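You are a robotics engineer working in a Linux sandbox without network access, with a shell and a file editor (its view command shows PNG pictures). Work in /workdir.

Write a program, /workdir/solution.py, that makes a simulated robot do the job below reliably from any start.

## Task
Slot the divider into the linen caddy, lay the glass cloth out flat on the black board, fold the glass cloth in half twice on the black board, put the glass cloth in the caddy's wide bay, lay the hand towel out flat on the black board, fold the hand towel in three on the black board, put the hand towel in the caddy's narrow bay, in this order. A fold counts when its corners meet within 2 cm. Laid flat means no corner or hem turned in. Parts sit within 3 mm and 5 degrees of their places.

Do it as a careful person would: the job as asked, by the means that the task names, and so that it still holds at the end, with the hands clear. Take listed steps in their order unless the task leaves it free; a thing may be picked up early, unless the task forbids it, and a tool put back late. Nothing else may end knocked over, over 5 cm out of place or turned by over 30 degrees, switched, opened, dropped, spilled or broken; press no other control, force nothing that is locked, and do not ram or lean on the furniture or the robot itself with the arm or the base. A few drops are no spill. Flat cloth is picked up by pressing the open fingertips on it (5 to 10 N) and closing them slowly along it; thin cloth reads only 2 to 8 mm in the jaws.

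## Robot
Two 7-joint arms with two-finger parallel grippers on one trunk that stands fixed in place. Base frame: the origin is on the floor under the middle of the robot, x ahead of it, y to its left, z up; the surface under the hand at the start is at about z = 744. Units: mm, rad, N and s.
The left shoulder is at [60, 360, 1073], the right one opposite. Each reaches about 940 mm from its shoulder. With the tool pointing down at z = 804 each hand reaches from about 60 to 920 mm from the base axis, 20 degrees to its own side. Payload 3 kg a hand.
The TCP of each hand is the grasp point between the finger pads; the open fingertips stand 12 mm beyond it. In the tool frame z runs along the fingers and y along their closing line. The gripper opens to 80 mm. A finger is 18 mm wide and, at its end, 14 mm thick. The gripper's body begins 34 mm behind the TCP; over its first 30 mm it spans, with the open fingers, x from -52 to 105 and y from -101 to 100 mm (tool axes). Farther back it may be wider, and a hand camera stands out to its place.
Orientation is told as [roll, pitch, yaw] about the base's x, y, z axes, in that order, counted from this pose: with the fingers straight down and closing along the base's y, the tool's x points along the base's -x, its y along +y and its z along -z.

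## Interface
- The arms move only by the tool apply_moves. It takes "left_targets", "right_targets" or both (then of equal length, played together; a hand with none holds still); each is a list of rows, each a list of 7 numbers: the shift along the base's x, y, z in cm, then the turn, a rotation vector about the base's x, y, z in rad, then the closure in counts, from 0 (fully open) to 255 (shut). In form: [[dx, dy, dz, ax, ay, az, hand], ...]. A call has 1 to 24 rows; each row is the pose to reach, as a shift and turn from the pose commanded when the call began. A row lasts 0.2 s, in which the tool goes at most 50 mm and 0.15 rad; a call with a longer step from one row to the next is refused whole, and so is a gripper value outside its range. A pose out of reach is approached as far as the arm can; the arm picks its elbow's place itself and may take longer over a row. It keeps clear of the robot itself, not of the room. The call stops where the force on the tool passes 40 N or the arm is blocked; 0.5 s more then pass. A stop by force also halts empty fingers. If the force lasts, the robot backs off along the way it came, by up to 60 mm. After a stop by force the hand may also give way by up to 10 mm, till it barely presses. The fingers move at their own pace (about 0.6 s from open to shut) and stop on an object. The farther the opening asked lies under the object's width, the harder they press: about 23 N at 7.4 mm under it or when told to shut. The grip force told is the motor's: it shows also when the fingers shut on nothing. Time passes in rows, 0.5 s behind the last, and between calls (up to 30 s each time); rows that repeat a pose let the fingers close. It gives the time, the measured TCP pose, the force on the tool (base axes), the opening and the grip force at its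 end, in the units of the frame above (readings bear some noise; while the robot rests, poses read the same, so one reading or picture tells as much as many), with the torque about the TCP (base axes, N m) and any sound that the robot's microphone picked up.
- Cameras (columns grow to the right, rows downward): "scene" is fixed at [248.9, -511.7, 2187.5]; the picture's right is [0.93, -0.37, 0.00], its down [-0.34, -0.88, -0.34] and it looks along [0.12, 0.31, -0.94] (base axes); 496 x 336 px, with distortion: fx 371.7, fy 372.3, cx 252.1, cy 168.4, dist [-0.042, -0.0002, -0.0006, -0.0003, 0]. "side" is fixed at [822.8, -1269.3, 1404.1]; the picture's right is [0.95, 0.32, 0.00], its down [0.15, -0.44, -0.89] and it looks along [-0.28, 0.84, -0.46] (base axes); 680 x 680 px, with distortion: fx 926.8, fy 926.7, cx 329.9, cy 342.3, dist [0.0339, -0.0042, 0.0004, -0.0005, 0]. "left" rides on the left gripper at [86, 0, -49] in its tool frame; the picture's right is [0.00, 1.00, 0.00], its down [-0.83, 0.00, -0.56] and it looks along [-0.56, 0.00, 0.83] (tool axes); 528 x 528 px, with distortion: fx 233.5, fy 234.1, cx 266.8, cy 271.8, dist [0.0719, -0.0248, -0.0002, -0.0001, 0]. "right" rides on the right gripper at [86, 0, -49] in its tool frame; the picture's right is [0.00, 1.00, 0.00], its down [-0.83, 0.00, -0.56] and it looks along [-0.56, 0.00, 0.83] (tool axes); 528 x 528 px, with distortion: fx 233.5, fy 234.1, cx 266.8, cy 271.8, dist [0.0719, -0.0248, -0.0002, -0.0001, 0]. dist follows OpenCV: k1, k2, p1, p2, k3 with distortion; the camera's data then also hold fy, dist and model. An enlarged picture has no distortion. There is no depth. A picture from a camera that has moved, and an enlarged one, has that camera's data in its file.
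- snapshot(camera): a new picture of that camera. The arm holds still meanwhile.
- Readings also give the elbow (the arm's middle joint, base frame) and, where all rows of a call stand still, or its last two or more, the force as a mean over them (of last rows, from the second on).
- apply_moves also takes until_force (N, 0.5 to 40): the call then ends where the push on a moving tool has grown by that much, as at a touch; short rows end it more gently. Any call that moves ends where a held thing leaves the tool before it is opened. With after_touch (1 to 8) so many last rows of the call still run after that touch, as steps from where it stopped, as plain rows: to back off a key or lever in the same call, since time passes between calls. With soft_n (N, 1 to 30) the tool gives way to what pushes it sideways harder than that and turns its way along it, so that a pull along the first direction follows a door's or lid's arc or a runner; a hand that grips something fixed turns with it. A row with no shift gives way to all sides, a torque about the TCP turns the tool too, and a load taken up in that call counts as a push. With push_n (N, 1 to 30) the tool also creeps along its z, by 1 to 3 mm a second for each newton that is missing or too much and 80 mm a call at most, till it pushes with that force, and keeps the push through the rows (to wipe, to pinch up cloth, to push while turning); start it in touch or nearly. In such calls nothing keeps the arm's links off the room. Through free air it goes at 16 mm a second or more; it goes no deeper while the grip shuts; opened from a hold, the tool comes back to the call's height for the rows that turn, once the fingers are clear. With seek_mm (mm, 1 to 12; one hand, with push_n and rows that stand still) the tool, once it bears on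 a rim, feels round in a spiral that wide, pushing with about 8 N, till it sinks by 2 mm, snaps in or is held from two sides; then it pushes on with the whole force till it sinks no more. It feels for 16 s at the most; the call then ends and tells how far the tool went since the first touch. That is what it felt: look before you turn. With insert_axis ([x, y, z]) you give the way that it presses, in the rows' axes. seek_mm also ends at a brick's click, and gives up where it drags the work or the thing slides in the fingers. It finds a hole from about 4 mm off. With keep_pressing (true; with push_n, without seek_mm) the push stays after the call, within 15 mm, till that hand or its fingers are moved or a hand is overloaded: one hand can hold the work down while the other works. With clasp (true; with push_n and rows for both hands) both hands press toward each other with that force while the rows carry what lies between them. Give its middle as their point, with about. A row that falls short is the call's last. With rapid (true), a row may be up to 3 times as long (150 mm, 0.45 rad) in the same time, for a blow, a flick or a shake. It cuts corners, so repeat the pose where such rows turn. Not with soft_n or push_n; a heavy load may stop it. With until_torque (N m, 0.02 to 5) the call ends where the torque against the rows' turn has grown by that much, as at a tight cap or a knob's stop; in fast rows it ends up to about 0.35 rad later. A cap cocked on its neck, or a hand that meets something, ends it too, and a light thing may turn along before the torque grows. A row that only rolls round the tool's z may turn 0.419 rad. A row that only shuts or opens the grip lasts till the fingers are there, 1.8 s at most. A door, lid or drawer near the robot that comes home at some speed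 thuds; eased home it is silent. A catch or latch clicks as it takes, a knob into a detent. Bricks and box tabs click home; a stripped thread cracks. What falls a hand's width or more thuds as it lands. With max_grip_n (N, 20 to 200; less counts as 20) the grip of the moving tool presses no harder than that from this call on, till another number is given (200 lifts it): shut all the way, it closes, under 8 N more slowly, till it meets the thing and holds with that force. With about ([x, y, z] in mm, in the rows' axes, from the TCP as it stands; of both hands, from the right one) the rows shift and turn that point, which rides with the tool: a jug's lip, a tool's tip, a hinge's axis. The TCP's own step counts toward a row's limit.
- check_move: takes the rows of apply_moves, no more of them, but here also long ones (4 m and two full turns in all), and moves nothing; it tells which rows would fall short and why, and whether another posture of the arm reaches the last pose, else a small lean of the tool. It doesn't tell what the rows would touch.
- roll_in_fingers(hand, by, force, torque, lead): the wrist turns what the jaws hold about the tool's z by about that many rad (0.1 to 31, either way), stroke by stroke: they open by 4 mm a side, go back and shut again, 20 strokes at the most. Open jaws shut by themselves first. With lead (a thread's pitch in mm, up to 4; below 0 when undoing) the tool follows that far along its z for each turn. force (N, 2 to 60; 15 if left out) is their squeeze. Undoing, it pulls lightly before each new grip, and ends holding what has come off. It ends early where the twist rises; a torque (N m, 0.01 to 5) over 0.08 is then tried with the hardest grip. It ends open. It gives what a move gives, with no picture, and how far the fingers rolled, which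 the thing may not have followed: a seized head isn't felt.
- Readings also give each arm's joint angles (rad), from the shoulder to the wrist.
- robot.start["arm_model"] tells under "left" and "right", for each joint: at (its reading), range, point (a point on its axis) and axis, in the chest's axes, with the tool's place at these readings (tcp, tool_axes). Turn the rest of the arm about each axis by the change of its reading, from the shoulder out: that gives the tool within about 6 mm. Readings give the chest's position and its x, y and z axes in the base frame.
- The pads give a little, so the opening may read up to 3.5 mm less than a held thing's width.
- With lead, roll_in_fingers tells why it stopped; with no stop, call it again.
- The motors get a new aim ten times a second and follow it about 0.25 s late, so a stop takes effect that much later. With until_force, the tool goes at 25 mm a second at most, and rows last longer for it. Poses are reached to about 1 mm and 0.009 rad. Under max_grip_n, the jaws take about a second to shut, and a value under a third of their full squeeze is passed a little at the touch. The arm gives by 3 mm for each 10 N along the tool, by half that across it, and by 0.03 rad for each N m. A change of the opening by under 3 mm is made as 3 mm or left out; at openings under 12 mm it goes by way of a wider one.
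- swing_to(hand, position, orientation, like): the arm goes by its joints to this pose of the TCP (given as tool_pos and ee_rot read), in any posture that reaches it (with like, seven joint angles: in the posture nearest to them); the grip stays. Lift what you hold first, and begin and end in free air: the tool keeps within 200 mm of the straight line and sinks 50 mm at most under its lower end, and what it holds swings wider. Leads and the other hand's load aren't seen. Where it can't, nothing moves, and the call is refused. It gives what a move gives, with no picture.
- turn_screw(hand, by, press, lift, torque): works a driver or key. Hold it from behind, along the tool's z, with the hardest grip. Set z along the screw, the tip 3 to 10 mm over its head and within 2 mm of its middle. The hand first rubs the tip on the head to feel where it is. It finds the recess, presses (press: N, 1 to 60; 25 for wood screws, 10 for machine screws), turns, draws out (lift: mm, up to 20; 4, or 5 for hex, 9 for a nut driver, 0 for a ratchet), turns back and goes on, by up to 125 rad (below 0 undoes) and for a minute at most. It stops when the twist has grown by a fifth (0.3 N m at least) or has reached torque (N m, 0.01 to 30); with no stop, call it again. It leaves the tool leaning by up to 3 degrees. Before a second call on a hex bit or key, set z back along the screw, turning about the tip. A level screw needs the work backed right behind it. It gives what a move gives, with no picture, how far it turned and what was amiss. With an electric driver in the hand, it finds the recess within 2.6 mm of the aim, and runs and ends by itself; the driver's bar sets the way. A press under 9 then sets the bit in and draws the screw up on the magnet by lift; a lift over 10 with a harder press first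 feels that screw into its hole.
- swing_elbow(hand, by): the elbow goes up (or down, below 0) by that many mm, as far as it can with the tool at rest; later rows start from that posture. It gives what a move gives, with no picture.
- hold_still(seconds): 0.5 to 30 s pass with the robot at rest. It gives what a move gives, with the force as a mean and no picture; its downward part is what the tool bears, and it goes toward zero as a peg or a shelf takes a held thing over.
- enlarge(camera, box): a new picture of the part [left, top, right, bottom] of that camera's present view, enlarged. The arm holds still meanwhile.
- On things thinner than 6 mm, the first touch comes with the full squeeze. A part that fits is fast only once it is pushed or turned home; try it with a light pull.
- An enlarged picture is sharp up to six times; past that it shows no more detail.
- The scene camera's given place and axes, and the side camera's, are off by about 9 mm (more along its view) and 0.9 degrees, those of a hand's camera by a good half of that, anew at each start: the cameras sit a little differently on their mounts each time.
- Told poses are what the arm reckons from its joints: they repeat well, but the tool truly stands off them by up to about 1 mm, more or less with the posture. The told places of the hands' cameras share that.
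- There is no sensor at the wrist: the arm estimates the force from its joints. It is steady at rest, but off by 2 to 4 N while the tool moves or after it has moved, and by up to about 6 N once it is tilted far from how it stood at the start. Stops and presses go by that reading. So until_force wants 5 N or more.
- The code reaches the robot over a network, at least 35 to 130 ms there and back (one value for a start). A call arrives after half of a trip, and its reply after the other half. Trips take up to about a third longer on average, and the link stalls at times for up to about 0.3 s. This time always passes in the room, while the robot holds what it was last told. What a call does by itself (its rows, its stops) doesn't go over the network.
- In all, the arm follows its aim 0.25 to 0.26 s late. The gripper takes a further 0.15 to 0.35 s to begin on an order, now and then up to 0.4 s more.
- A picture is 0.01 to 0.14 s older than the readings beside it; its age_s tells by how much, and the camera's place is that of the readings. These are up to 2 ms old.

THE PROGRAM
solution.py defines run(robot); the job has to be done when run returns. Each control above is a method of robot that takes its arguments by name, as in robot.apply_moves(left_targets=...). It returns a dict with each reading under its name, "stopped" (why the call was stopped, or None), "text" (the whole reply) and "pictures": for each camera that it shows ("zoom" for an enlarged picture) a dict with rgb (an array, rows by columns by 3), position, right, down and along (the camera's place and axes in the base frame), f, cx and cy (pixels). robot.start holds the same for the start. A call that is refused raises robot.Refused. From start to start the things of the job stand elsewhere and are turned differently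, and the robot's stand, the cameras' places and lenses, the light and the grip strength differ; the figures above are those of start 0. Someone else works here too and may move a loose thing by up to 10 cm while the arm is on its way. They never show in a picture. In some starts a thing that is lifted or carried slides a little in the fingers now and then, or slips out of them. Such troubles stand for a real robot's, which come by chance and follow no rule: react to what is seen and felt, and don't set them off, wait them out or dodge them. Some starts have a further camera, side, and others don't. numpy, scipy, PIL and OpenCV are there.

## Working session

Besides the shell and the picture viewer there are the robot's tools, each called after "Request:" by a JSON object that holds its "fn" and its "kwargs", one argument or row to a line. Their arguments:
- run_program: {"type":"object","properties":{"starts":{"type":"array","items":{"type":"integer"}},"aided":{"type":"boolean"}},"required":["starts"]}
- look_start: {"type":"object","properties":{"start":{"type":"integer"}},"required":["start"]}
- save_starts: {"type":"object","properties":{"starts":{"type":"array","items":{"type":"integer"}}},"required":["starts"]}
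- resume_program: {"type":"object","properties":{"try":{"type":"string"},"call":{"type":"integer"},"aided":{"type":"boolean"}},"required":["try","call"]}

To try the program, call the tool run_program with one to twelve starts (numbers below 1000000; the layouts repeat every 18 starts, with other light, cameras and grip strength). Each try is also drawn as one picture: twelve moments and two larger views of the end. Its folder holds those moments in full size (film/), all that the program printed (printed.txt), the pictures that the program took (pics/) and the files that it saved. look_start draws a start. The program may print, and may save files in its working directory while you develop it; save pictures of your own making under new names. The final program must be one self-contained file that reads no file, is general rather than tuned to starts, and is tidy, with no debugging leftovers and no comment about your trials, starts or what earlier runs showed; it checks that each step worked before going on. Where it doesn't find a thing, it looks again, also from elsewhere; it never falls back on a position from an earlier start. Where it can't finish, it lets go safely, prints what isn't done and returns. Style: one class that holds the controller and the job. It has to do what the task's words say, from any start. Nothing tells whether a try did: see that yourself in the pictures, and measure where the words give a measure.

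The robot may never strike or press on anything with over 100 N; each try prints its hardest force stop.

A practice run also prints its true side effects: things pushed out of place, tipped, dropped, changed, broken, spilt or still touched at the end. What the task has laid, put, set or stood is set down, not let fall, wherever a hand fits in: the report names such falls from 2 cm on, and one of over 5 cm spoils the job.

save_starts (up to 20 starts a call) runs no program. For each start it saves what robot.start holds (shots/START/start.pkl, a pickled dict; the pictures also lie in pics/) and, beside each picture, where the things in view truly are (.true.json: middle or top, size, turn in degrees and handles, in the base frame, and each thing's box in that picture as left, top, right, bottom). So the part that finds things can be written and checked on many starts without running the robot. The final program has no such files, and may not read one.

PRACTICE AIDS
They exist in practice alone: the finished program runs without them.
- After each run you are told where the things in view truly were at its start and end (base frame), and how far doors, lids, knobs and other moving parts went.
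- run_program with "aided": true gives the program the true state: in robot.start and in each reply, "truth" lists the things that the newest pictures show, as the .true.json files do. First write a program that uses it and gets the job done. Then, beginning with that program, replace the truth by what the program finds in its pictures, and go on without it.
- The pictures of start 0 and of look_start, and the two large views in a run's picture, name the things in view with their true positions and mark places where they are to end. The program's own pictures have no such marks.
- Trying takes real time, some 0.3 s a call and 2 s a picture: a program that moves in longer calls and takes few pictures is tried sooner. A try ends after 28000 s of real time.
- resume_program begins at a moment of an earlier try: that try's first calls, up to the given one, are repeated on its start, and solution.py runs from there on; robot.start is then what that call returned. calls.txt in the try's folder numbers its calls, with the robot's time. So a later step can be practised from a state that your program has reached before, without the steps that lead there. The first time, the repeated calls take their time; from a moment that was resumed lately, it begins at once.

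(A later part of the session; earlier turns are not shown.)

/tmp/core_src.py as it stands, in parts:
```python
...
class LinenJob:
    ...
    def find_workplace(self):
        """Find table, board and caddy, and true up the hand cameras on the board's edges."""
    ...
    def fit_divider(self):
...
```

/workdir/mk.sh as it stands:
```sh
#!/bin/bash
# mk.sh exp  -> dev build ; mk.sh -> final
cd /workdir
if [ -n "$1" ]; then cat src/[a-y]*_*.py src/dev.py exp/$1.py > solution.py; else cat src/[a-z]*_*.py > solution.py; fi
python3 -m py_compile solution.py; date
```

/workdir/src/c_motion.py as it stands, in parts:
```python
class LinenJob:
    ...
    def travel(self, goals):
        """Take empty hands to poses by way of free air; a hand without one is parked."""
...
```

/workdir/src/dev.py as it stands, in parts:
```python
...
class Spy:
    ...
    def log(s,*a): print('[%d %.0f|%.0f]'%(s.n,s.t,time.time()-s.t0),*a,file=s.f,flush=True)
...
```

```bash
cd /workdir && cat src/d_look.py src/d_z_divider.py src/e_pinch.py src/dev.py
```

```text
    # ------------------------------------------------------------------ looking

    def picture(self, camera):
        """A new view, its colours scaled so that the board is neutral and the table's green reads 100."""
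        view = View(self.robot.snapshot(camera=camera)["pictures"][camera], self.mount.get(camera), self.tint.get(camera, 1.0))
        if self.tint:
            rgb = view.rgb
            top = is_green(cv2.blur(rgb, (5, 5))) & prism_mask(view, self.table, TABLE_Z, TABLE_Z)
            if top.sum() > 200:
                view.gain = view.gain * 100 / np.percentile(rgb[top][:, 1], 60)
        return view

    def enlarged(self, camera, view, points, z, margin):
        """A closer view of the part of a view that holds these points."""
        pixels = np.vstack([view.pixels(points + margin * heading(a), z) for a in np.arange(8) * np.pi / 4])
        box = np.concatenate([np.clip(pixels.min(axis=0), 0, view.size), np.clip(pixels.max(axis=0), 0, view.size)])
        reply = self.robot.enlarge(camera=camera, box=[int(v) for v in box])
        return View(reply["pictures"]["zoom"], self.mount.get(camera), view.gain)

    def view_pose(self, hand, target, height, twists=(0.0, 0.5, -0.5)):
        """A pose from which a hand's camera looks down on a place, and how far it has to stand off."""
        bearing = self.bearing(hand, target)
        for back in (0, -40, 40, -80, 80, -120, 120, -160, 160, 200, 240, 280, 320, 360, 400, 450, 500, 600):
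            for tilt in (0.35, 0.2, 0.05):
                for yaw in bearing - SIDE[hand] * np.array(twists):
                    eye = target - heading(yaw) * height * np.tan(0.37 - tilt) - heading(bearing) * back
                    aside = back * np.cos(yaw - bearing) / height
                    pose = self.camera_pose(hand, at_height(eye, BOARD_Z + height), yaw, tilt - 0.8 * np.arctan(aside))
                    if self.reaches(hand, pose):
                        return pose, float(np.linalg.norm(eye - target))
        raise Trouble("no view of a place from the %s hand" % hand)

    def look(self, hand, target, height, twists=(0.0, 0.5, -0.5)):
        self.travel({hand: self.view_pose(hand, target, height, twists)[0]})
        return self.picture(hand)

    def overview(self):
        self.travel({})
        return self.picture("scene")

    def find_workplace(self):
        """Find table, board and caddy, and true up the hand cameras on the board's edges."""
        scene = self.overview()
        self.table, rough, self.caddy = survey(scene)
        for hand, place in (("right", (550, -350)), ("right", (550, -650)), ("left", (550, 100))):
            if rough is None or self.caddy is None:
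                table, board, caddy = survey(self.look(hand, np.array(place), 560))
                self.table, rough, self.caddy = self.table or table, rough or board, self.caddy or caddy
        if rough is None or self.caddy is None:
            raise Trouble("the board or the caddy isn't seen")
        shots = [(hand, self.robot.start["pictures"][hand]) for hand in HANDS]
        for hand, offset, height, twist in (("left", (0, 0), 430, 0.0), ("left", (-170, 170), 230, 1.2),
                                            ("left", (60, 190), 260, -1.0), ("right", (0, 0), 430, 0.0),
                                            ("right", (-170, 130), 220, 1.4), ("right", (170, -170), 220, 2.4),
                                            ("right", (170, -170), 220, -1.2)):
            shots.append((hand, self.look(hand, rough.world(offset), height, (twist,)).picture))
        self.tint = {hand: tint_of([View(p, self.mount[hand]) for h, p in shots if h == hand], rough) for hand in HANDS}
        self.tint["scene"] = tint_of([scene], rough)
        self.board, self.mount, misfit = calibrate(shots, rough, self.mount, self.tint)
        self.log("calibrated", self.board, misfit, self.tint)
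        if misfit > 1:
            raise Trouble("the board's edges aren't seen clearly")
        shift = self.board.corners()[2] - rough.corners()[2]
        self.table = self.table._replace(middle=self.table.middle + shift, yaw=self.board.yaw)
        self.caddy = self.squared(self.caddy._replace(middle=self.caddy.middle + shift))

    @staticmethod
    def squared(caddy):
        """A rough footprint of the caddy with its true size, the first side along the slot."""
        return caddy.facing(caddy.yaw + np.pi / 2 * np.argmin(caddy.size))._replace(size=CADDY_SIZE)

    def hand_for(self, xy):
        return min(HANDS, key=lambda hand: np.linalg.norm(xy - self.shoulder[hand][:2]))

    def above(self, hand, frame, z, yaw=None):
        """The pose over a thing's middle with the jaws across its first side, as near to a yaw as can be."""
        yaw = self.bearing(hand, frame.middle) - 0.5 * SIDE[hand] if yaw is None else yaw
        at = at_height(frame.middle, z)
        return Pose(at, min(self.yaws(hand, at, frame.yaw), key=lambda y: abs(y - yaw)), 80.0, self.lean_for(hand, at))

    def find_caddy(self):
        """Measure the caddy from straight above; returns the view."""
        for attempt in range(5):
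            hand = self.hand_for(self.caddy.middle)
            self.travel({hand: self.above(hand, self.caddy, RIM_Z + 270)})
            view = self.picture(hand)
            caddy, support = fit_box(view, self.caddy, (110.0, 40.0, 10.0, 4.0), CADDY_LOOKS)
            self.log("caddy", caddy, support.tolist())
            moved = np.linalg.norm(caddy.middle - self.caddy.middle)
            if support.max(axis=1).min() >= 10:
                self.caddy = caddy
                if moved < 15 and support.min() >= 6:
                    return view
            else:
                self.caddy = self.squared(survey(self.overview())[2] or self.caddy)
        raise Trouble("the caddy isn't seen clearly")

    def find_cloth(self, cloth, near=None, height=470.0):
        """The cloth's outline, seen from above by a hand; it is sought near a place first, then everywhere."""
        places = [near, None] + [self.table.world((x, y)) for y in (450, 0, -450) for x in (-120, 120)]
        for place in places[near is None:]:
            if place is None:
                rough = Outline.find(self.overview(), cloth, self.table, self.caddy)
                if rough is None:
                    continue
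                place = rough.middle
            for rise in (0.0, 50.0, 90.0):
                hand = min(HANDS, key=lambda h: self.view_pose(h, place, height + rise)[1]
                           + 0.05 * np.linalg.norm(place - self.shoulder[h][:2]))
                view = self.look(hand, place, height + rise)
                outline = Outline.find(view, cloth, self.table, self.caddy)
                other = Outline.find(view, HAND_TOWEL, self.table, self.caddy) if cloth is GLASS_CLOTH else None
                if other and (other.whole or self.heap is None):
                    self.heap = Frame.around(other.points)
                if outline is None:
                    break
                place = Frame.around(outline.points).middle
                if outline.whole:
                    close = self.enlarged(hand, view, outline.points, BOARD_Z, 25.0)
                    self.untwist()
                    return Outline.find(close, cloth, self.table, self.caddy) or outline
        raise Trouble("the %s isn't seen" % cloth.name)

    # ------------------------------------------------------------------ the divider

    def find_divider(self, view):
        """Measure the divider from straight above; it is sought in a view first, then all over the table."""
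        for place in [None] + [self.table.world((x, y)) for y in (-400, 0, 400) for x in (120, -120)]:
            if place is not None:
                view = self.look(self.hand_for(place), place, 450.0)
            divider = rough_divider(view, self.table, self.caddy)
            for _ in range(3 if divider else 0):
                hand, aim = self.hand_for(self.caddy.middle), divider.middle
                self.travel({hand: self.above(hand, divider, RIM_Z + 270)})
                view = self.picture(hand)
                divider = rough_divider(view, self.table, self.caddy)
                if divider is None:
                    break
                divider, support = fit_box(view, divider._replace(size=DIVIDER_SIZE), (20.0, 20.0, 6.0), DIVIDER_LOOKS)
                self.log("divider", divider, support.tolist())
                if np.linalg.norm(divider.middle - aim) < 20 and support[0].min() >= 2 and support[1].min() >= 8:
                    return divider
        raise Trouble("the divider isn't seen standing on the table")

    def take_divider(self, hand, divider):
        """Grip the divider by the middle of its top edge and lift it; False if it isn't there any more."""
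        top = TABLE_Z + DIVIDER_HEIGHT
        yaw = self.pose(hand).yaw
        self.go([{hand: self.above(hand, divider, top + 45, yaw)}], 70.0)
        seen, support = fit_box(self.picture(hand), divider, (10.0, 4.0), DIVIDER_LOOKS)
        self.log("close look", divider.local(seen.middle), support.tolist())
        if support[1].max() < 4 or abs(divider.local(seen.middle)[1]) > 4:
            return False
        grasp = self.above(hand, divider, top - DIVIDER_BITE, yaw)._replace(opening=40.0)
        if self.move([{hand: grasp}], 20.0):
            return False
        self.grip([hand], [20.0, 0.0])
        gripped = self.holds_divider(hand)
        self.log("gripped", self.width(hand), self.state[hand + "_finger_force"], self.force(hand))
        if not gripped:
            self.grip([hand], [60.0])
        self.move([{hand: Pose(at_height(grasp.at, RIM_Z + DIVIDER_HEIGHT + 10))}], 30.0)
        return self.holds_divider(hand)

    def holds_divider(self, hand):
        return self.opening[hand] == 0 and -4.5 < self.width(hand) - DIVIDER_SIZE[1] < 3

    def lower_divider(self, hand, miss):
        """Dip one end into its slot, slide it against the wall, level the divider and lower it; True once home."""
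        slot = Frame(self.caddy.world((0, self.slot + miss)), self.caddy.yaw, DIVIDER_SIZE)
        yaw = self.above(hand, slot, RIM_Z + 60).yaw
        ahead = heading(yaw)
        wall = slot.middle - (CADDY_SIZE[0] / 2 - CADDY_WALL) * ahead
        heel = np.array([DIVIDER_SIZE[0] / 2, 0.0, DIVIDER_HEIGHT - DIVIDER_BITE - 12])

        def stage(play, z, tilt):
            lean = lean_toward(tilt * ahead)
            return [{hand: Pose(at_height(wall + play * ahead, z) - tool_axes(yaw, lean) @ heel, yaw, None, lean)}]

        self.go(stage(6, RIM_Z + 32, 0.0) + stage(6, RIM_Z + 20, 0.07))
        seen, support = fit_box(self.picture(hand), self.caddy, (12.0, 4.0), CADDY_LOOKS)
        self.log("hover look", self.caddy.local(seen.middle), support.tolist())
        self.dbg("hover")
        if self.move(stage(6, RIM_Z, 0.07), 4.0, until_force=6.0):
            return False
        self.move(stage(-1.5, RIM_Z, 0.07), 1.5, until_force=6.0)
        play = ((self.tcp(hand) + self.axes(hand) @ heel)[:2] - wall) @ ahead + 0.8
        self.log("against the wall", play, self.force(hand))
        if self.move([s for tilt in (0.05, 0.035, 0.02, 0.0) for s in stage(play, RIM_Z, tilt)], 4.0, until_force=8.0):
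            return False
        self.move(stage(play, CADDY_FLOOR_Z + 16, 0.0), 5.0, until_force=15.0)
        self.grip([hand], [0.0] * 5, push_n=8.0)
        self.log("lowered", self.tcp(hand), self.force(hand))
        return self.holds_divider(hand) and self.tcp(hand)[2] < CADDY_FLOOR_Z + DIVIDER_HEIGHT - DIVIDER_BITE + 8

    def divider_sits(self, hand):
        """Press the divider home with the shut fingers; True if it then lies in the slot, at its height."""
        top = CADDY_FLOOR_Z + DIVIDER_HEIGHT
        over = self.tcp(hand)
        self.go([{hand: Pose(at_height(over, top + 30))}])
        self.grip([hand], [0.0])
        self.move([{hand: Pose(at_height(over, top + FINGERTIP + 3))}], 4.0, until_force=6.0)
        self.grip([hand], [0.0] * 6, push_n=20.0)
        self.log("pressed", self.tcp(hand), self.force(hand))
        return abs(self.tcp(hand)[2] - FINGERTIP - top) < 2.5

    def fit_divider(self):
        view = self.find_caddy()
        self.slot = SLOT_OFFSET * slot_side(view, self.caddy)
        hand = self.hand_for(self.caddy.middle)
        for attempt in range(4):
            if self.take_divider(hand, self.find_divider(view)):
                break
            view = self.find_caddy()
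        else:
            raise Trouble("the divider could not be picked up")
        for miss in (0.0, 2.5, -2.5):
            if self.lower_divider(hand, miss):
                break
            self.go([{hand: Pose(at_height(self.tcp(hand), RIM_Z + DIVIDER_HEIGHT + 10))}], 20.0)
        else:
            raise Trouble("the divider would not go into its slot")
        self.grip([hand], [40.0])
        if not self.divider_sits(hand):
            raise Trouble("the divider doesn't sit in its slot")

    # ------------------------------------------------------------------ pinching cloth

    def surface(self, nip):
        """The height of what lies under the higher of the two fingers."""
        fingers = nip.at + np.outer((1, -1), nip.closing) * (nip.opening / 2 + 7)
        return BOARD_Z if self.board.outside(fingers).min() < 9 else TABLE_Z

    @staticmethod
    def nips(outline, tip, toward=None):
        """The ways to pinch a tip of the cloth; toward is where the other hand will hold it."""
        inward = unit(tip.edges[0] + tip.edges[1])
        if tip.square > 0.4:
            nips = [Nip(tip.at + 30 * inward, normal_of(inward), 42.0, False, 0.0 if toward is None else 0.5)]
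            for along, across in (tip.edges, tip.edges[::-1]):
                cost = 0.2 if toward is None else 0.0 if along @ toward > across @ toward else 0.9
                nips.append(Nip(tip.at + HEM_INSET * along + HEM_DEPTH * across, across, HEM_OPENING, False, cost))
            return nips
        nips = []
        for skew in (0.0, 0.4, -0.4, 0.8, -0.8):
            closing = heading(angle_of(inward) + np.pi / 2 + skew)
            for depth in (32.0, 24.0):
                low, high = outline.span(tip.at + depth * inward, closing)
                if high - low < 68:
                    at = tip.at + depth * inward + (low + high) / 2 * closing
                    nips.append(Nip(at, closing, min(high - low + 24, 80.0), True, 0.5 * abs(skew)))
                    break
            else:
                nips.append(Nip(tip.at + 36 * inward, closing, 54.0, False, 0.3 + 0.5 * abs(skew)))
        return nips

    def pinch_stances(self, nips, thickness):
        """Every set of poses in which the hands can make these nips, each with how awkward it is."""
        points = {h: at_height(nip.at, self.surface(nip) + thickness) for h, nip in nips.items()}
        for yaws in product(*(self.yaws(h, nip.at, angle_of(nip.closing) - np.pi / 2) for h, nip in nips.items())):
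            poses = self.stance(points, dict(zip(nips, yaws)), level=True)
            if poses:
                yield sum(nips[h].cost + 2 * np.linalg.norm(poses[h].lean) for h in nips), poses

    def holds(self, hand):
        return self.opening[hand] == 0 and self.width(hand) > 0.45

    def pinch(self, nips, poses, slack):
        """Press the open fingertips down, from slack mm above the poses on, and close them along the cloth."""
        def raised(height):
            return {h: p._replace(at=p.at + (height + 9 * np.linalg.norm(p.lean)) * UP, opening=nips[h].opening)
                    for h, p in poses.items()}

        def still(hand, gap, shift=0.0):
            return self.tcp(hand) + self.sunk[hand] * self.axes(hand)[:, 2] + shift, self.axes(hand), gap

        self.travel(raised(70))
        self.move([raised(slack + 12), raised(slack)], 30.0)
        idle = {h: float(np.clip(self.force(h)[2], -2, 3)) for h in poses}
        push = PINCH_PUSH + float(np.mean(list(idle.values())))
        for _ in range(3):
            stopped = self.apply({h: [still(h, nips[h].opening)] * int(3 + slack / 3) for h in poses}, push_n=push)
            if stopped or all(self.force(h)[2] - idle[h] > 3 for h in poses):
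                break
        self.log("pressed", [(h, nips[h].astride, fingertips(self.pose(h))[2] - self.surface(nips[h]), idle[h], self.force(h)[2]) for h in poses])
        rows = {}
        for hand, nip in nips.items():
            height = fingertips(self.pose(hand))[2] - 9 * np.linalg.norm(poses[hand].lean) - self.surface(nip)
            if nip.astride and height < 1.5:
                shift = 0.8 * UP - self.sunk[hand] * self.axes(hand)[:, 2]
            else:
                shift = -GIVE * np.clip(PINCH_PUSH + idle[hand] - self.force(hand)[2], -3, 7) * UP
            toward = unit(nips.get(OTHER[hand], nip).at - nip.at)
            slacken = at_height(toward * abs(toward @ nip.closing) * (0.0 if nip.astride else 0.4 * nip.opening), 0.0)
            rows[hand] = [still(hand, left * nip.opening, shift + (1 - left) * slacken) for left in (1, 0.75, 0.5, 0, 0)]
        self.apply(rows)
        for _ in range(2):
            if min(self.state[h + "_finger_force"] for h in poses) < 8:
                self.grip(poses, [0.0] * 3)
        self.log("pinched", [(h, self.tcp(h), self.width(h), self.state[h + "_finger_force"], self.force(h)[2]) for h in poses])

    def shifted(self, hands, shift):
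        """The stage in which hands have moved on by a shift without turning."""
        return {h: self.pose(h)._replace(at=self.tcp(h) + shift) for h in hands}

    def let_go(self, hands, away=(0.0, 0.0)):
        """Open the fingers and draw them off the cloth."""
        self.grip(hands, [20.0, 50.0])
        self.move([self.shifted(hands, at_height(away, height)) for height in (28, 110)])

import time, pickle, traceback, json
SX=[565.0,598.6,427.3,406.1,672.8,473.4,507.5,462.2,483.9,519.6,600.4,652.7,624.2,567.9,403.9,617.8,408.6,547.0]
np.set_printoptions(precision=1,suppress=True,linewidth=200)
class Spy:
    def __init__(s,robot):
        s.r=robot;s.start=robot.start;s.Refused=robot.Refused;s.truth={};s.n=0;s.t0=time.time();s.t=robot.start.get('time_s',0);s.f=open('log.txt','w');s.g=open('texts.txt','w');s.last=robot.start;s.note(robot.start)
    def note(s,o):
        for x in o.get('truth') or []: s.truth[x['name']]=x
        if 'time_s' in o: s.t=o['time_s'];s.last=o
    def log(s,*a): print('[%d %.0f|%.0f]'%(s.n,s.t,time.time()-s.t0),*a,file=s.f,flush=True)
    def __getattr__(s,name):
        def call(**kw):
            o=getattr(s.r,name)(**kw);s.n+=1;s.note(o)
            print('#',s.n,name,{k:(v if 'targets' not in k else (len(v),np.round(v[-1],2).tolist())) for k,v in kw.items()},'\n',o['text'],file=s.g,flush=True)
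            for n in('glass cloth','hand towel'):
                if n in s.truth: print('T',n,s.truth[n]['own_corners'],file=s.g,flush=True)
            if o.get('stopped'): s.log('STOPPED',o['stopped'])
            for c,p in (o.get('pictures') or {}).items():
                q=dict(p);q['rgb']=cv2.imencode('.png',p['rgb'][:,:,::-1])[1]
                pickle.dump(dict(pic=q,cam=kw.get('camera'),truth=s.truth,state={k:v for k,v in s.last.items() if k not in('pictures','truth','text','arm_model')},extra=s.extra()),open('p%04d.pkl'%s.n,'wb'))
            return o
        return call
class Dev(LinenJob):
    def __init__(s,robot):
        spy=Spy(robot);spy.extra=lambda:{k:(tuple(v) if isinstance(v,tuple) else v) for k,v in vars(s).items() if k in('mount','board','caddy','table','slot','tint','heap')}
        if 'arm_model' not in robot.start:
            spy.start=dict(robot.hold_still(seconds=.5));spy.note(spy.start);spy.start['arm_model']={h:{'point':[[60,360*SIDE[h],0]]} for h in HANDS}
        super().__init__(spy);s.log=spy.log;s.T=spy.truth
        s.k=int(np.argmin(np.abs(np.array(SX)-spy.start['left_tool_pos'][0])))
    tries=7;cur='glass cloth';sidepics=()
    def dbg(s,tag,**kw):
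        t=s.T.get(s.cur)
        s.log('DBG',tag,{k:(round(v,2) if isinstance(v,float) else v) for k,v in kw.items() if k not in('outline','tips','nips','cloth')},*( (np.array(t['own_corners']).astype(int).tolist(),t['lies_open']) if t else ()))
        pickle.dump(dict(tag=tag,n=s.robot.n,truth=t,**kw),open('d%04d_%s.pkl'%(s.robot.n,tag.replace(' ','_')),'wb'))
        if tag in s.sidepics:
            try: s.robot.snapshot(camera='side')
            except Exception: pass
    def own(s,n): return np.array(s.T[n]['own_corners'])
def run(robot):
    j=Exp(robot)
    try: j.main()
    except Exception: j.log('EXC',traceback.format_exc())
    j.log('END')
```

```bash
cd /workdir && cat src/f_spread.py src/g_fold.py; cat t8.py off.py
```

```text
    # ------------------------------------------------------------------ spreading

    def room(self, xy):
        """How far points are from the table's edge, the caddy and the other cloth."""
        gaps = [25 - self.table.outside(xy), self.caddy.outside(xy)]
        return np.min(gaps + [self.heap.outside(xy)] if self.heap else gaps, axis=0)

    def strain(self, hand, xy):
        """How far points on the table lie outside the ring in which a hand works upright."""
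        span = np.linalg.norm(xy - self.shoulder[hand][:2], axis=-1)
        return np.maximum(span - 760, 0) + np.maximum(350 - span, 0)

    def plan_place(self, depth, width, on_board, turn_liked=0.0):
        """Where to lay a sheet: its first side leads away from the robot, and each hand reaches its two corners."""
        ticks = np.arange(-200, 201, 5.0)
        middles = self.board.world(np.stack(np.meshgrid(ticks, ticks), -1).reshape(-1, 1, 2))
        best = None
        for turned in np.arange(-6, 13) * 0.05:
            sheet = Frame(np.zeros(2), self.board.yaw + turned, np.array([depth, width]))
            corners = middles + sheet.corners()
            grips = middles + sheet._replace(size=sheet.size - (2 * HEM_DEPTH, 2 * HEM_INSET)).corners()
            rim = np.concatenate([corners, (corners + np.roll(corners, 1, axis=1)) / 2], axis=1)
            overhang, room = self.board.outside(corners), self.room(rim)
            strain = np.concatenate([self.strain("right", grips[:, :2]), self.strain("left", grips[:, 2:])], axis=1)
            cost = ((strain ** 2).sum(axis=1) / 80 + 0.3 * np.maximum(60 - room, 0).max(axis=1)
                    + 0.03 * np.linalg.norm(middles[:, 0] - self.board.middle, axis=1) + 30 * abs(turned - turn_liked))
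            if on_board:
                cost += (0.02 * np.maximum(overhang + 35, 0) ** 2 + 10 * np.maximum(overhang + 12, 0)).sum(axis=1)
            else:
                cost += 0.001 * (np.maximum(overhang + 25, 0) ** 2).sum(axis=1) + np.maximum(45 - room, 0).sum(axis=1)
            if best is None or cost.min() < best[0]:
                best = cost.min(), sheet._replace(middle=middles[np.argmin(cost), 0])
        return best[1]

    def plan_trail(self, hand, length):
        """Where one hand starts and ends drawing the cloth out, so that each end comes to lie by one hand."""
        ticks = np.arange(-300, 301, 20.0)
        middles = self.board.world(np.stack(np.meshgrid(ticks, ticks), -1).reshape(-1, 1, 2))
        best = None
        for turned in np.arange(0, 8) * 0.1:
            way = SIDE[hand] * normal_of(heading(self.board.yaw + turned))
            line = middles + np.linspace(-length / 2, length / 2, 7)[:, None] * way
            start = line[:, 0] - 70 * way
            cost = (self.strain(hand, line[:, -1]) + self.strain(OTHER[hand], line[:, 0])
                    + 3 * np.maximum(np.linalg.norm(start - self.shoulder[hand][:2], axis=1) - 840, 0)
                    + np.maximum(150 - self.room(line), 0).sum(axis=1) / 2 + np.maximum(50 - self.room(start), 0)
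                    + 0.2 * np.linalg.norm(middles[:, 0] - self.board.middle, axis=1) + 20 * turned)
            k = np.argmin(cost)
            if best is None or cost[k] < best[0]:
                best = cost[k], start[k], line[k, -1]
        return best[1:]

    def set_down(self, hands, away=(0.0, 0.0)):
        """Lower what the hands still hold to the table, then let go."""
        if any(self.holds(h) and self.tcp(h)[2] > BOARD_Z + 60 for h in hands):
            self.move([{h: Pose(at_height(self.tcp(h), RIM_Z - 10)) for h in hands}], 35.0)
        self.let_go(hands, away)

    def trail(self, cloth, hand):
        """Lift the cloth by the tip that a hand holds and draw it out, so that a corner trails; returns where to."""
        length = np.hypot(cloth.long, cloth.short) - 30
        start, end = self.plan_trail(hand, length)
        top, pose = BOARD_Z + length + 20, self.pose(hand)
        twist = np.clip(pose.yaw - self.bearing(hand, pose.at), -1.2, 1.2)
        points = [at_height(0.8 * pose.at[:2] + 0.2 * start, top - 100), at_height(start, top), at_height(start, top - 40),
                  at_height(end + 0.15 * (start - end), BOARD_Z + 70), at_height(end, BOARD_Z + 26)]
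        self.move([{hand: Pose(at, self.bearing(hand, at) + twist)} for at in points], 42.0)
        self.set_down([hand], 15 * unit(end - start))
        return end + unit(start - end) * length / 2

    def draw_out(self, cloth, outline, tips, weights):
        """Pinch the likeliest corner with one hand and trail the cloth; returns the tips tried and where it lies."""
        options = [(weight * (0.4 + tip.square + 0.5 * (tip.angle < 1.3) + 0.003 * np.linalg.norm(tip.at - outline.middle))
                    * np.exp(-0.4 * cost - 0.03 * abs(poses[hand].yaw - self.bearing(hand, tip.at))
                             - 0.002 * self.strain(hand, self.board.middle)), hand, tip, nip, poses)
                   for tip, weight in zip(tips, weights) for nip in self.nips(outline, tip) for hand in HANDS
                   for cost, poses in self.pinch_stances({hand: nip}, cloth.layer)]
        if not options:
            raise Trouble("no part of the %s can be pinched" % cloth.name)
        worth, hand, tip, nip, poses = max(options, key=lambda option: option[0])
        self.dbg("single", worth=worth, nips={hand: tuple(nip)})
        self.pinch({hand: nip}, poses, 10.0)
        self.move([self.shifted([hand], 100 * UP)])
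        return [tip], self.trail(cloth, hand) if self.holds(hand) else None

    def plan_lift(self, poses, span, place):
        """The stages from two pinches to where the cloth hangs over a place's near side, and how awkward they are."""
        first = {h: fingertips(poses[h])[:2] for h in HANDS}
        centre, across = (first["left"] + first["right"]) / 2, angle_of(first["left"] - first["right"])
        swing = wrap(place.yaw + np.pi / 2 - across)
        goal = place.world((-place.size[0] / 2, 0))
        stages = []
        for t, rise in ((0.0, 0.25), (0.15, 0.65), (0.4, 0.9), (0.7, 1.0), (1.0, 1.0)):
            points, yaws = {}, {}
            for h in HANDS:
                xy = centre + t * (goal - centre) + SIDE[h] * span / 2 * heading(across + t * swing)
                twist = SIDE[h] * (poses[h].yaw + t * swing - self.bearing(h, xy))
                yaws[h] = self.bearing(h, xy) + SIDE[h] * np.clip(twist, YAW_RANGE[0] + 0.03 + 0.2 * t, YAW_RANGE[1] - 0.03 - 0.2 * t)
                points[h] = at_height(xy, BOARD_Z + rise * (place.size[0] + 10))
            stages.append(self.stance(points, yaws))
            if stages[-1] is None:
                return None, np.inf
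        return stages, 1.5 * max(abs(yaws[h] - poses[h].yaw - swing) for h in HANDS) + 0.3 * abs(swing)

    def plan_pair(self, cloth, outline, tips, place):
        """How to take two tips, one in each hand: awkwardness, nips, their poses and the stages up; or None."""
        choices = []
        for left, right in (tips, tips[::-1]):
            across = unit(left.at - right.at)
            if abs(wrap(angle_of(across) - 1.25)) < 1.7:
                choices += [({"left": a, "right": b}, across) for a in self.nips(outline, left, -across)
                            for b in self.nips(outline, right, across)]
        best = None
        for nips, across in sorted(choices, key=lambda choice: sum(nip.cost for nip in choice[0].values())):
            if best and sum(nip.cost for nip in nips.values()) > best[0] - 0.3:
                break
            span = np.linalg.norm(nips["left"].at - nips["right"].at) - sum(
                0.4 * nip.opening * abs(nip.closing @ across) for nip in nips.values() if not nip.astride)
            for cost, poses in self.pinch_stances(nips, cloth.layer):
                stages, awkward = self.plan_lift(poses, span, place)
                if stages and (best is None or cost + awkward < best[0]):
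                    best = cost + awkward, nips, poses, stages
        return best

    def pull_taut(self, limit):
        """Part the hands until the cloth between them pulls; returns how far apart they may then stay."""
        across = fingertips(self.pose("left")) - fingertips(self.pose("right"))
        gain = (limit - np.linalg.norm(across)) / 2
        if gain < 3:
            return float(np.linalg.norm(across))
        stopped = self.move([{h: Pose(self.tcp(h) + SIDE[h] * gain * unit(across)) for h in HANDS}],
                            max(3.5, gain / 23.5), until_force=5.0)
        span = np.linalg.norm(fingertips(self.pose("left")) - fingertips(self.pose("right")))
        self.log("taut", limit, span, [(self.force(h), self.width(h)) for h in HANDS])
        return float(span - 12 * bool(stopped))

    def lay(self, place, span, lip):
        """Lay the cloth that hangs between the hands on a place, drawing it away from the robot."""
        depth, end = place.size[0] - 35, place.size[0] / 2 - lip
        start = end - depth - LAY_DRAG
        profile = [(start, depth + 30), (start + 30, depth), (end - 70, 55), (end, 12)]
        yaws = {h: self.pose(h).yaw for h in HANDS}
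        stages = []
        for x, z in profile:
            points = {h: at_height(place.world((x, SIDE[h] * span / 2)), BOARD_Z + z) for h in HANDS}
            bearings = {h: self.bearing(h, points[h]) for h in HANDS}
            stages.append(self.stance(points, {h: bearings[h] + SIDE[h] * np.clip(
                SIDE[h] * (yaws[h] - bearings[h]), YAW_RANGE[0] + 0.03, YAW_RANGE[1] - 0.03) for h in HANDS}))
        self.log("lay", place, [s is not None for s in stages])
        if any(stages):
            self.move([stage for stage in stages if stage], 36.0)
        self.set_down(HANDS, 12 * place.axes[0])

    def hang_out(self, cloth, tips, length, place, plan):
        """Lift the cloth by two tips at most length apart, pull it taut and lay it down; returns where, or None."""
        _, nips, poses, stages = plan
        self.pinch(nips, poses, 4.0 if min(tip.square for tip in tips) > 0.4 else 8.0)
        self.move([self.shifted(HANDS, 30 * UP)])
        if not all(map(self.holds, HANDS)):
            self.move([self.shifted(HANDS, -22 * UP)])
            self.let_go(HANDS)
            return None
        across = unit(nips["left"].at - nips["right"].at)
        lost = np.linalg.norm(tips[0].at - tips[1].at) - np.linalg.norm(nips["left"].at - nips["right"].at)
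        lost += sum(0.4 * nip.opening * abs(nip.closing @ across) for nip in nips.values() if not nip.astride)
        if not self.move(stages):
            span = self.pull_taut(length - lost - 4)
            self.dbg("taut")
            if all(map(self.holds, HANDS)):
                self.shake(place, tips)
                turns_over = normal_of(across) @ (tips[0].edges[0] + tips[0].edges[1]) < 0
                self.lay(place, span, FOLD_LIP if turns_over else HEM_DEPTH)
                return place.middle
        self.set_down(HANDS)
        return (self.tcp("left") + self.tcp("right"))[:2] / 2

    def shake(self, place, tips):
        if min(tip.square for tip in tips) < 0.4:
            way = at_height(place.axes[0], 0.0)
            self.move([self.shifted(HANDS, k * way) for k in (60, 0, 60, 0, 0, 0, 0)], 100.0)
            self.dbg("shaken")

    def flat_corners(self, cloth, outline):
        """The cloth's corners if it lies flat with all its corners and hems out, else None."""
        corners, blunt = outline.corners(self.board.yaw)
        sides = side_lengths(corners)
        errors = sides - np.roll([cloth.long, cloth.short] * 2, int(sides[0] < sides[1]))
        skew = np.linalg.norm(corners[0] - corners[2]) - np.linalg.norm(corners[1] - corners[3])
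        self.log("flat?", errors, skew, blunt, outline.strays(corners), outline.area / cloth.long / cloth.short, self.board.outside(outline.points).max())
        if (np.abs(errors).max() < 18 and abs(skew) < 20 and blunt < 7 and outline.strays(corners) < 18
                and outline.area > 0.95 * cloth.long * cloth.short):
            return corners
        return None

    def likely_hems(self, cloth, outline, tips, weights):
        """Pairs of tips that a whole, uncovered hem seems to join: (likelihood, the two tips, the hem's length)."""
        def corner_like(tip):
            return max(tip.square, 0.65 if tip.angle < 1.4 else 0.35 if tip.angle < 1.8 else 0.05)

        for (one, weight_one), (two, weight_two) in combinations(zip(tips, weights), 2):
            for length in (cloth.short, cloth.long):
                error = np.linalg.norm(one.at - two.at) - length
                odds = corner_like(one) * corner_like(two) * np.exp(-(error / (18 if error > 0 else 28)) ** 2)
                if odds > 0.1:
                    shown = trace_edge(outline.view, one.at, two.at, BOARD_Z + cloth.layer, 8)[1]
                    yield odds * weight_one * weight_two * np.exp(-np.sum(~shown) / 6), (one, two), length

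    def spread(self, cloth, near=None):
        """Lay a cloth out flat on the board, its long side leading away from the robot; returns its corners.

        A heap is drawn out by one tip and then stretched between its two ends, which bares a hem. Hung by the
        corners of a bare hem, the cloth falls open; the last time, that is a short hem.
        """
        diagonal = np.hypot(cloth.long, cloth.short)
        shunned, trailed, most_open, stalled = [], False, 0.0, 0
        for attempt in range(self.tries):
            outline = self.find_cloth(cloth, near)
            corners = self.flat_corners(cloth, outline)
            tips = outline.tips()
            self.dbg("look", outline=outline.points, tips=[(t.at, unit(t.edges[0] + t.edges[1]), t.square) for t in tips], cloth=cloth.name)
            if corners is not None and self.board.outside(outline.points).max() < 0 and self.can_fold(cloth, corners):
                return corners
            stalled = 0 if outline.area > 1.05 * most_open or corners is not None else stalled + 1
            most_open = max(most_open, outline.area)
            weights = [np.prod([w for at, w in shunned if np.linalg.norm(tip.at - at) < 60]) for tip in tips]
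            places = {cloth.short: (cloth.long, cloth.short, True), cloth.long: (cloth.short, cloth.long, False, 0.3),
                      diagonal: (cloth.short, diagonal - 30, False)}
            pairs = [(odds * (1.0 if length == cloth.short else 0.6), pair, length)
                     for odds, pair, length in self.likely_hems(cloth, outline, tips, weights) if odds > 0.15 and stalled < 3]
            if trailed and len(tips) > 1:
                ends = sorted(combinations(tips, 2), key=lambda p: -np.linalg.norm(p[0].at - p[1].at) - 25 * (p[0].square + p[1].square))
                pairs += [(odds, pair, diagonal) for odds, pair in zip((0.25, 0.15), ends)]
            best = None
            for odds, pair, length in sorted(pairs, key=lambda p: -p[0]):
                if best is None or odds > best[0]:
                    place = self.plan_place(*places[length])
                    plan = self.plan_pair(cloth, outline, pair, place)
                    self.log("option", odds, [t.at for t in pair], length, plan and plan[0])
                    if plan and (best is None or odds * np.exp(-0.15 * plan[0]) > best[0]):
                        best = odds * np.exp(-0.15 * plan[0]), pair, length, place, plan
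            if best:
                self.dbg("pair", worth=best[0], nips={h: tuple(n) for h, n in best[4][1].items()})
                tried, laid = best[1], self.hang_out(cloth, *best[1:])
            else:
                tried, laid = self.draw_out(cloth, outline, tips, weights)
            if laid is None:
                shunned += [(tip.at, 0.7) for tip in tried]
                near = outline.middle
            elif best:
                shunned, near, trailed = [(corner, 0.7) for corner in best[3].corners()[1:3]], laid, False
            else:
                shunned, near, trailed, most_open = [], laid, True, 0.0
        raise Trouble("the %s would not lie flat" % cloth.name)

    # ------------------------------------------------------------------ folding

    def fold_descent(self, goals, way, rise, z, yaws):
        """The stages that bring the held corners down on their goals from over the fold."""
        return [self.stance({h: at_height(goals[h] - (FOLD_LIP + back * rise) * way, z + up * rise) for h in HANDS}, yaws)
                for back, up in ((0.95, 0.9), (0.35, 0.45), (0.0, 0.0))]

    def plan_fold(self, cloth, corners, side, short_of, layers):
        """How to fold one side of a cloth over to short_of mm before the opposite side; None if it can't be done."""
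        ends = np.roll(corners, -side, axis=0)
        way = unit(ends[2] + ends[3] - ends[0] - ends[1])
        length = (ends[2] + ends[3] - ends[0] - ends[1]) @ way / 2
        rise = (length - short_of) / 2 - FOLD_LIP
        z = BOARD_Z + 2 * layers * cloth.layer + 12
        best = None
        for order in ((0, 1), (1, 0)):
            moving, fixed = ({h: ends[k if held else 3 - k] for h, k in zip(HANDS, order)} for held in (True, False))
            across = unit(moving["left"] - moving["right"])
            if abs(wrap(angle_of(across) - 1.25)) > 1.7:
                continue
            nips = {h: Nip(moving[h] - SIDE[h] * (HEM_INSET + 8 * (layers - 1)) * across + (HEM_DEPTH + 3 * (layers - 1))
                           * unit(fixed[h] - moving[h]), way, HEM_OPENING) for h in HANDS}
            for cost, poses in self.pinch_stances(nips, layers * cloth.layer):
                yaws = {h: poses[h].yaw for h in HANDS}
                cost += 0.1 * sum(SIDE[h] * heading(yaws[h]) @ across for h in HANDS)
                for pull in np.arange(0, rise + FOLD_LIP, 25.0):
                    if best and cost + pull / 150 > best.cost:
                        break
                    far = {h: fixed[h] - (PINCH_DRAW + pull) * way for h in HANDS}
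                    lifted = min(0.45 * rise - pull, 0.45 * rise) if pull else 0.7 * rise
                    stages = [self.stance({h: at_height(nips[h].at + lifted * way, z + 0.85 * rise) for h in HANDS}, yaws)]
                    stages += self.fold_descent({h: far[h] - short_of * way + (nips[h].at - moving[h]) @ normal_of(way) * normal_of(way) for h in HANDS}, way, rise, z, yaws)
                    if all(stages):
                        total = cost + pull / 150 + 2 * sum(np.linalg.norm(p.lean) for p in stages[-1].values())
                        if best is None or total < best.cost:
                            best = Fold(total, nips, poses, stages, far, way)
        return best

    def can_fold(self, cloth, corners):
        return side_lengths(corners)[0] > side_lengths(corners)[1]

    def corner_shift(self, hand, cloth, expected):
        """How far from where it is expected a hand's camera sees a corner of the cloth; None if it sees none."""
        view = self.picture(hand)
        outline = Outline.find(view, cloth, self.table, self.caddy)
        if outline is None:
            return None
        shifts = [tip.at - expected for tip in outline.tips() if 1.1 < tip.angle < 2.0
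                  and view.shows(tip.at + 12 * np.array([heading(a) for a in range(6)]), BOARD_Z).all()]
        return min((s for s in shifts if np.linalg.norm(s) < 45), key=np.linalg.norm, default=None)

    def fold(self, cloth, plan):
        """Carry two corners over; from the top of their way, look again where they are to go."""
        self.pinch(plan.nips, plan.poses, 4.0)
        self.move([self.shifted(HANDS, at_height(8 * plan.way, 25))])
        self.dbg("fold lifted", widths=[self.width(h) for h in HANDS])
        if not all(map(self.holds, HANDS)):
            self.move([self.shifted(HANDS, at_height(-8 * plan.way, -18))])
            self.let_go(HANDS)
            return
        self.move(plan.stages[:2], 25.0)
        shifts = {h: self.corner_shift(h, cloth, plan.far[h]) for h in HANDS}
        self.dbg("fold top", shifts=shifts, far=plan.far)
        seen = [shift for shift in shifts.values() if shift is not None]
        shift = at_height(np.mean(seen, axis=0) if seen else np.zeros(2), 0.0)
        self.move([{h: pose._replace(at=pose.at + shift) for h, pose in stage.items()} for stage in plan.stages[2:]], 22.0)
        self.dbg("fold down", at=[fingertips(self.pose(h)) for h in HANDS])
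        self.set_down(HANDS, 12 * plan.way)

    def fold_once(self, cloth, corners, sides, short_of, layers):
        plans = [(plan, side) for side in sides for plan in [self.plan_fold(cloth, corners, side, short_of, layers)] if plan]
        self.log("fold plans", [(p.cost, s) for p, s in plans])
        if not plans:
            raise Trouble("the %s can't be folded where it lies" % cloth.name)
        plan, side = min(plans, key=lambda p: p[0].cost)
        self.log("leans", [[np.linalg.norm(p.lean) for p in s.values()] for s in [plan.poses] + plan.stages])
        self.fold(cloth, plan)
        outline = self.find_cloth(cloth, np.mean(list(plan.far.values()), axis=0) - 90 * plan.way, 380.0)
        corners, blunt = outline.corners(self.board.yaw)
        self.dbg("look", outline=outline.points, cloth=cloth.name, sides=side_lengths(corners), blunt=blunt)
        return corners, side
from off import *
class R:
    start=pickle.load(open('shots/0/start.pkl','rb'))
class J(LinenJob):
    def log(s,*a):pass
    def dbg(s,*a,**k):pass
def job(c):
    j=J(R());j.board=Frame(np.array(c,float),0.,np.array([520.,440]));j.caddy=Frame(j.board.world((-95,-433)),0.,CADDY_SIZE);j.table=Frame(j.board.world((55,-58)),0.,np.array([690.,1400]));return j
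BOARDS=[(525,28),(675,-22),(625,-272),(525,-222),(575,-22),(625,28),(575,-322),(525,-72),(525,-372),(625,-222),(525,-272)]
if __name__=='__main__':
  for c in BOARDS:
    j=job(c);t=time.time();out=[]
    F=lambda p:'%.1f'%p.cost if p else '-'
    pl=j.plan_place(422,302,True);C=pl.corners();out+=['G',pl.middle-c,'%.2f'%pl.yaw]
    for side in(1,3):
        p=j.plan_fold(GLASS_CLOTH,C,side,0,1);out.append('|%d %s'%(side,F(p)))
        if p:
            h=Frame(np.mean(list(p.far.values()),0)-105*p.way,pl.yaw,np.array([211,302.]))
            out+=[F(j.plan_fold(GLASS_CLOTH,h.corners(),s2,0,2)) for s2 in(0,2)]
    pl=j.plan_place(352,242,True);C=pl.corners();out+=['  T',pl.middle-c,'%.2f'%pl.yaw]
    for side in(1,3):
        p=j.plan_fold(HAND_TOWEL,C,side,122,1);out.append('|%d %s'%(side,F(p)))
        if p:
            h=Frame(np.mean(list(p.far.values()),0)-118*p.way,pl.yaw,np.array([236,242.]))
            out.append(F(j.plan_fold(HAND_TOWEL,h.corners(),4-side,0,1)))
    print(c,*out,'%.1fs'%(time.time()-t))
import glob,pickle,os,sys,time
import numpy as np,cv2
from mont import *
np.set_printoptions(precision=2,suppress=True,linewidth=200)
for f in sorted(glob.glob('/workdir/src/[a-y]*_*.py')): pass
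_src=''.join(open(f).read() for f in sorted(glob.glob('/workdir/src/[a-y]*_*.py')))
open('/tmp/core_src.py','w').write(_src)
exec(compile(_src,'/tmp/core_src.py','exec'))
def load(f):
    d=pickle.load(open(f,'rb'));d['pic']['rgb']=np.ascontiguousarray(cv2.imdecode(d['pic']['rgb'],1)[:,:,::-1]);d['file']=f;return d
def loadrun(r): return [load(f) for f in sorted(glob.glob(r+'/p*.pkl'))]
```

```bash
cd /workdir && cat > exp/e7.py <<'E'

class Exp(Dev):
    sidepics=('hover',)
    def main(s):
        s.find_workplace()
        s.log('TRUE',{k:(np.round(v.get('middle') or v.get('top'),1).tolist(),v.get('turn')) for k,v in s.T.items() if k in('linen caddy','divider','black board')})
        s.fit_divider()
        s.travel({})
        s.robot.snapshot(camera='scene')
        s.log('TRUE',{k:v for k,v in s.T.items() if 'div' in k or 'cad' in k})
E
./mk.sh e7; cat shots/0/pics/*scene*.true.json | head -c 2500
```

```text
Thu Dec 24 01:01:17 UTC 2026
{"time_s": 0.0, "things": [{"name": "divider", "centre": [645.0, -396.0, 766.0], "size": [12.0, 288.0, 52.0], "yaw": 7.0, "tilt": 0, "foot_top_z": [740.0, 792.0], "box": [315, 192, 361, 261]}, {"name": "glass cloth", "centre": [469.0, 423.0, 774.0], "corners": [[394.0, 489.0, 741.0], [467.0, 313.0, 750.0], [541.0, 404.0, 762.0], [476.0, 505.0, 793.0]], "top_z": 847.0, "own_corners": [[475.0, 414.0, 741.0], [467.0, 313.0, 750.0], [530.0, 410.0, 741.0], [394.0, 489.0, 741.0]], "lies_open": 0.13, "box": [199, 49, 236, 92]}, {"name": "black board", "top": [525.0, 28.0, 744.0], "size": [436.0, 516.0], "yaw": -90.0}, {"name": "caddy's wide bay", "top": [430.0, -486.0, 746.0], "size": [196.0, 290.0], "yaw": -90.0}, {"name": "hand towel", "centre": [700.0, 366.0, 762.0], "corners": [[640.0, 462.0, 756.0], [676.0, 259.0, 756.0], [784.0,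 334.0, 750.0], [716.0, 499.0, 747.0]], "top_z": 807.0, "own_corners": [[729.0, 361.0, 743.0], [747.0, 269.0, 770.0], [781.0, 346.0, 762.0], [716.0, 499.0, 747.0]], "lies_open": 0.31, "box": [251, 42, 292, 86]}, {"name": "caddy's narrow bay", "top": [430.0, -301.0, 746.0], "size": [150.0, 290.0], "yaw": -90.0}, {"name": "linen caddy", "centre": [430.0, -405.0, 767.0], "size": [374.0, 306.0, 55.0], "yaw": -90.0, "tilt": 0, "foot_top_z": [740.0, 795.0], "box": [230, 188, 347, 316]}]}
```

View /workdir/start0/pics/000_side.png

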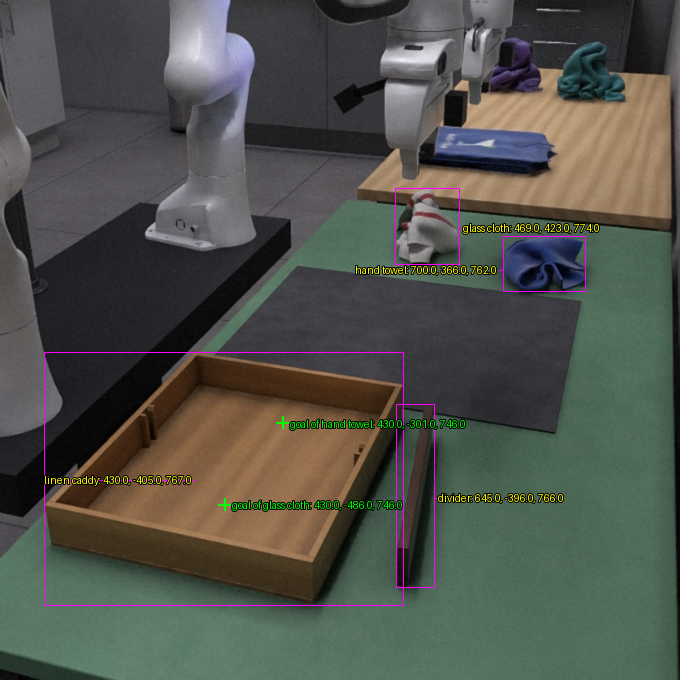

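```bash
cd /workdir && cat > exp/e7.py <<'E'

class Exp(Dev):
    sidepics=('hover',)
    def tr(s): s.log('TRUE',{k:(v.get('centre') or v.get('top'),v.get('yaw')) for k,v in s.T.items() if k in('linen caddy','divider','black board')})
    def main(s):
        s.find_workplace();s.tr()
        s.fit_divider()
        s.travel({})
        s.robot.snapshot(camera='scene');s.tr()
E
./mk.sh e7
```

```text
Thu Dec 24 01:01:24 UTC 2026
```

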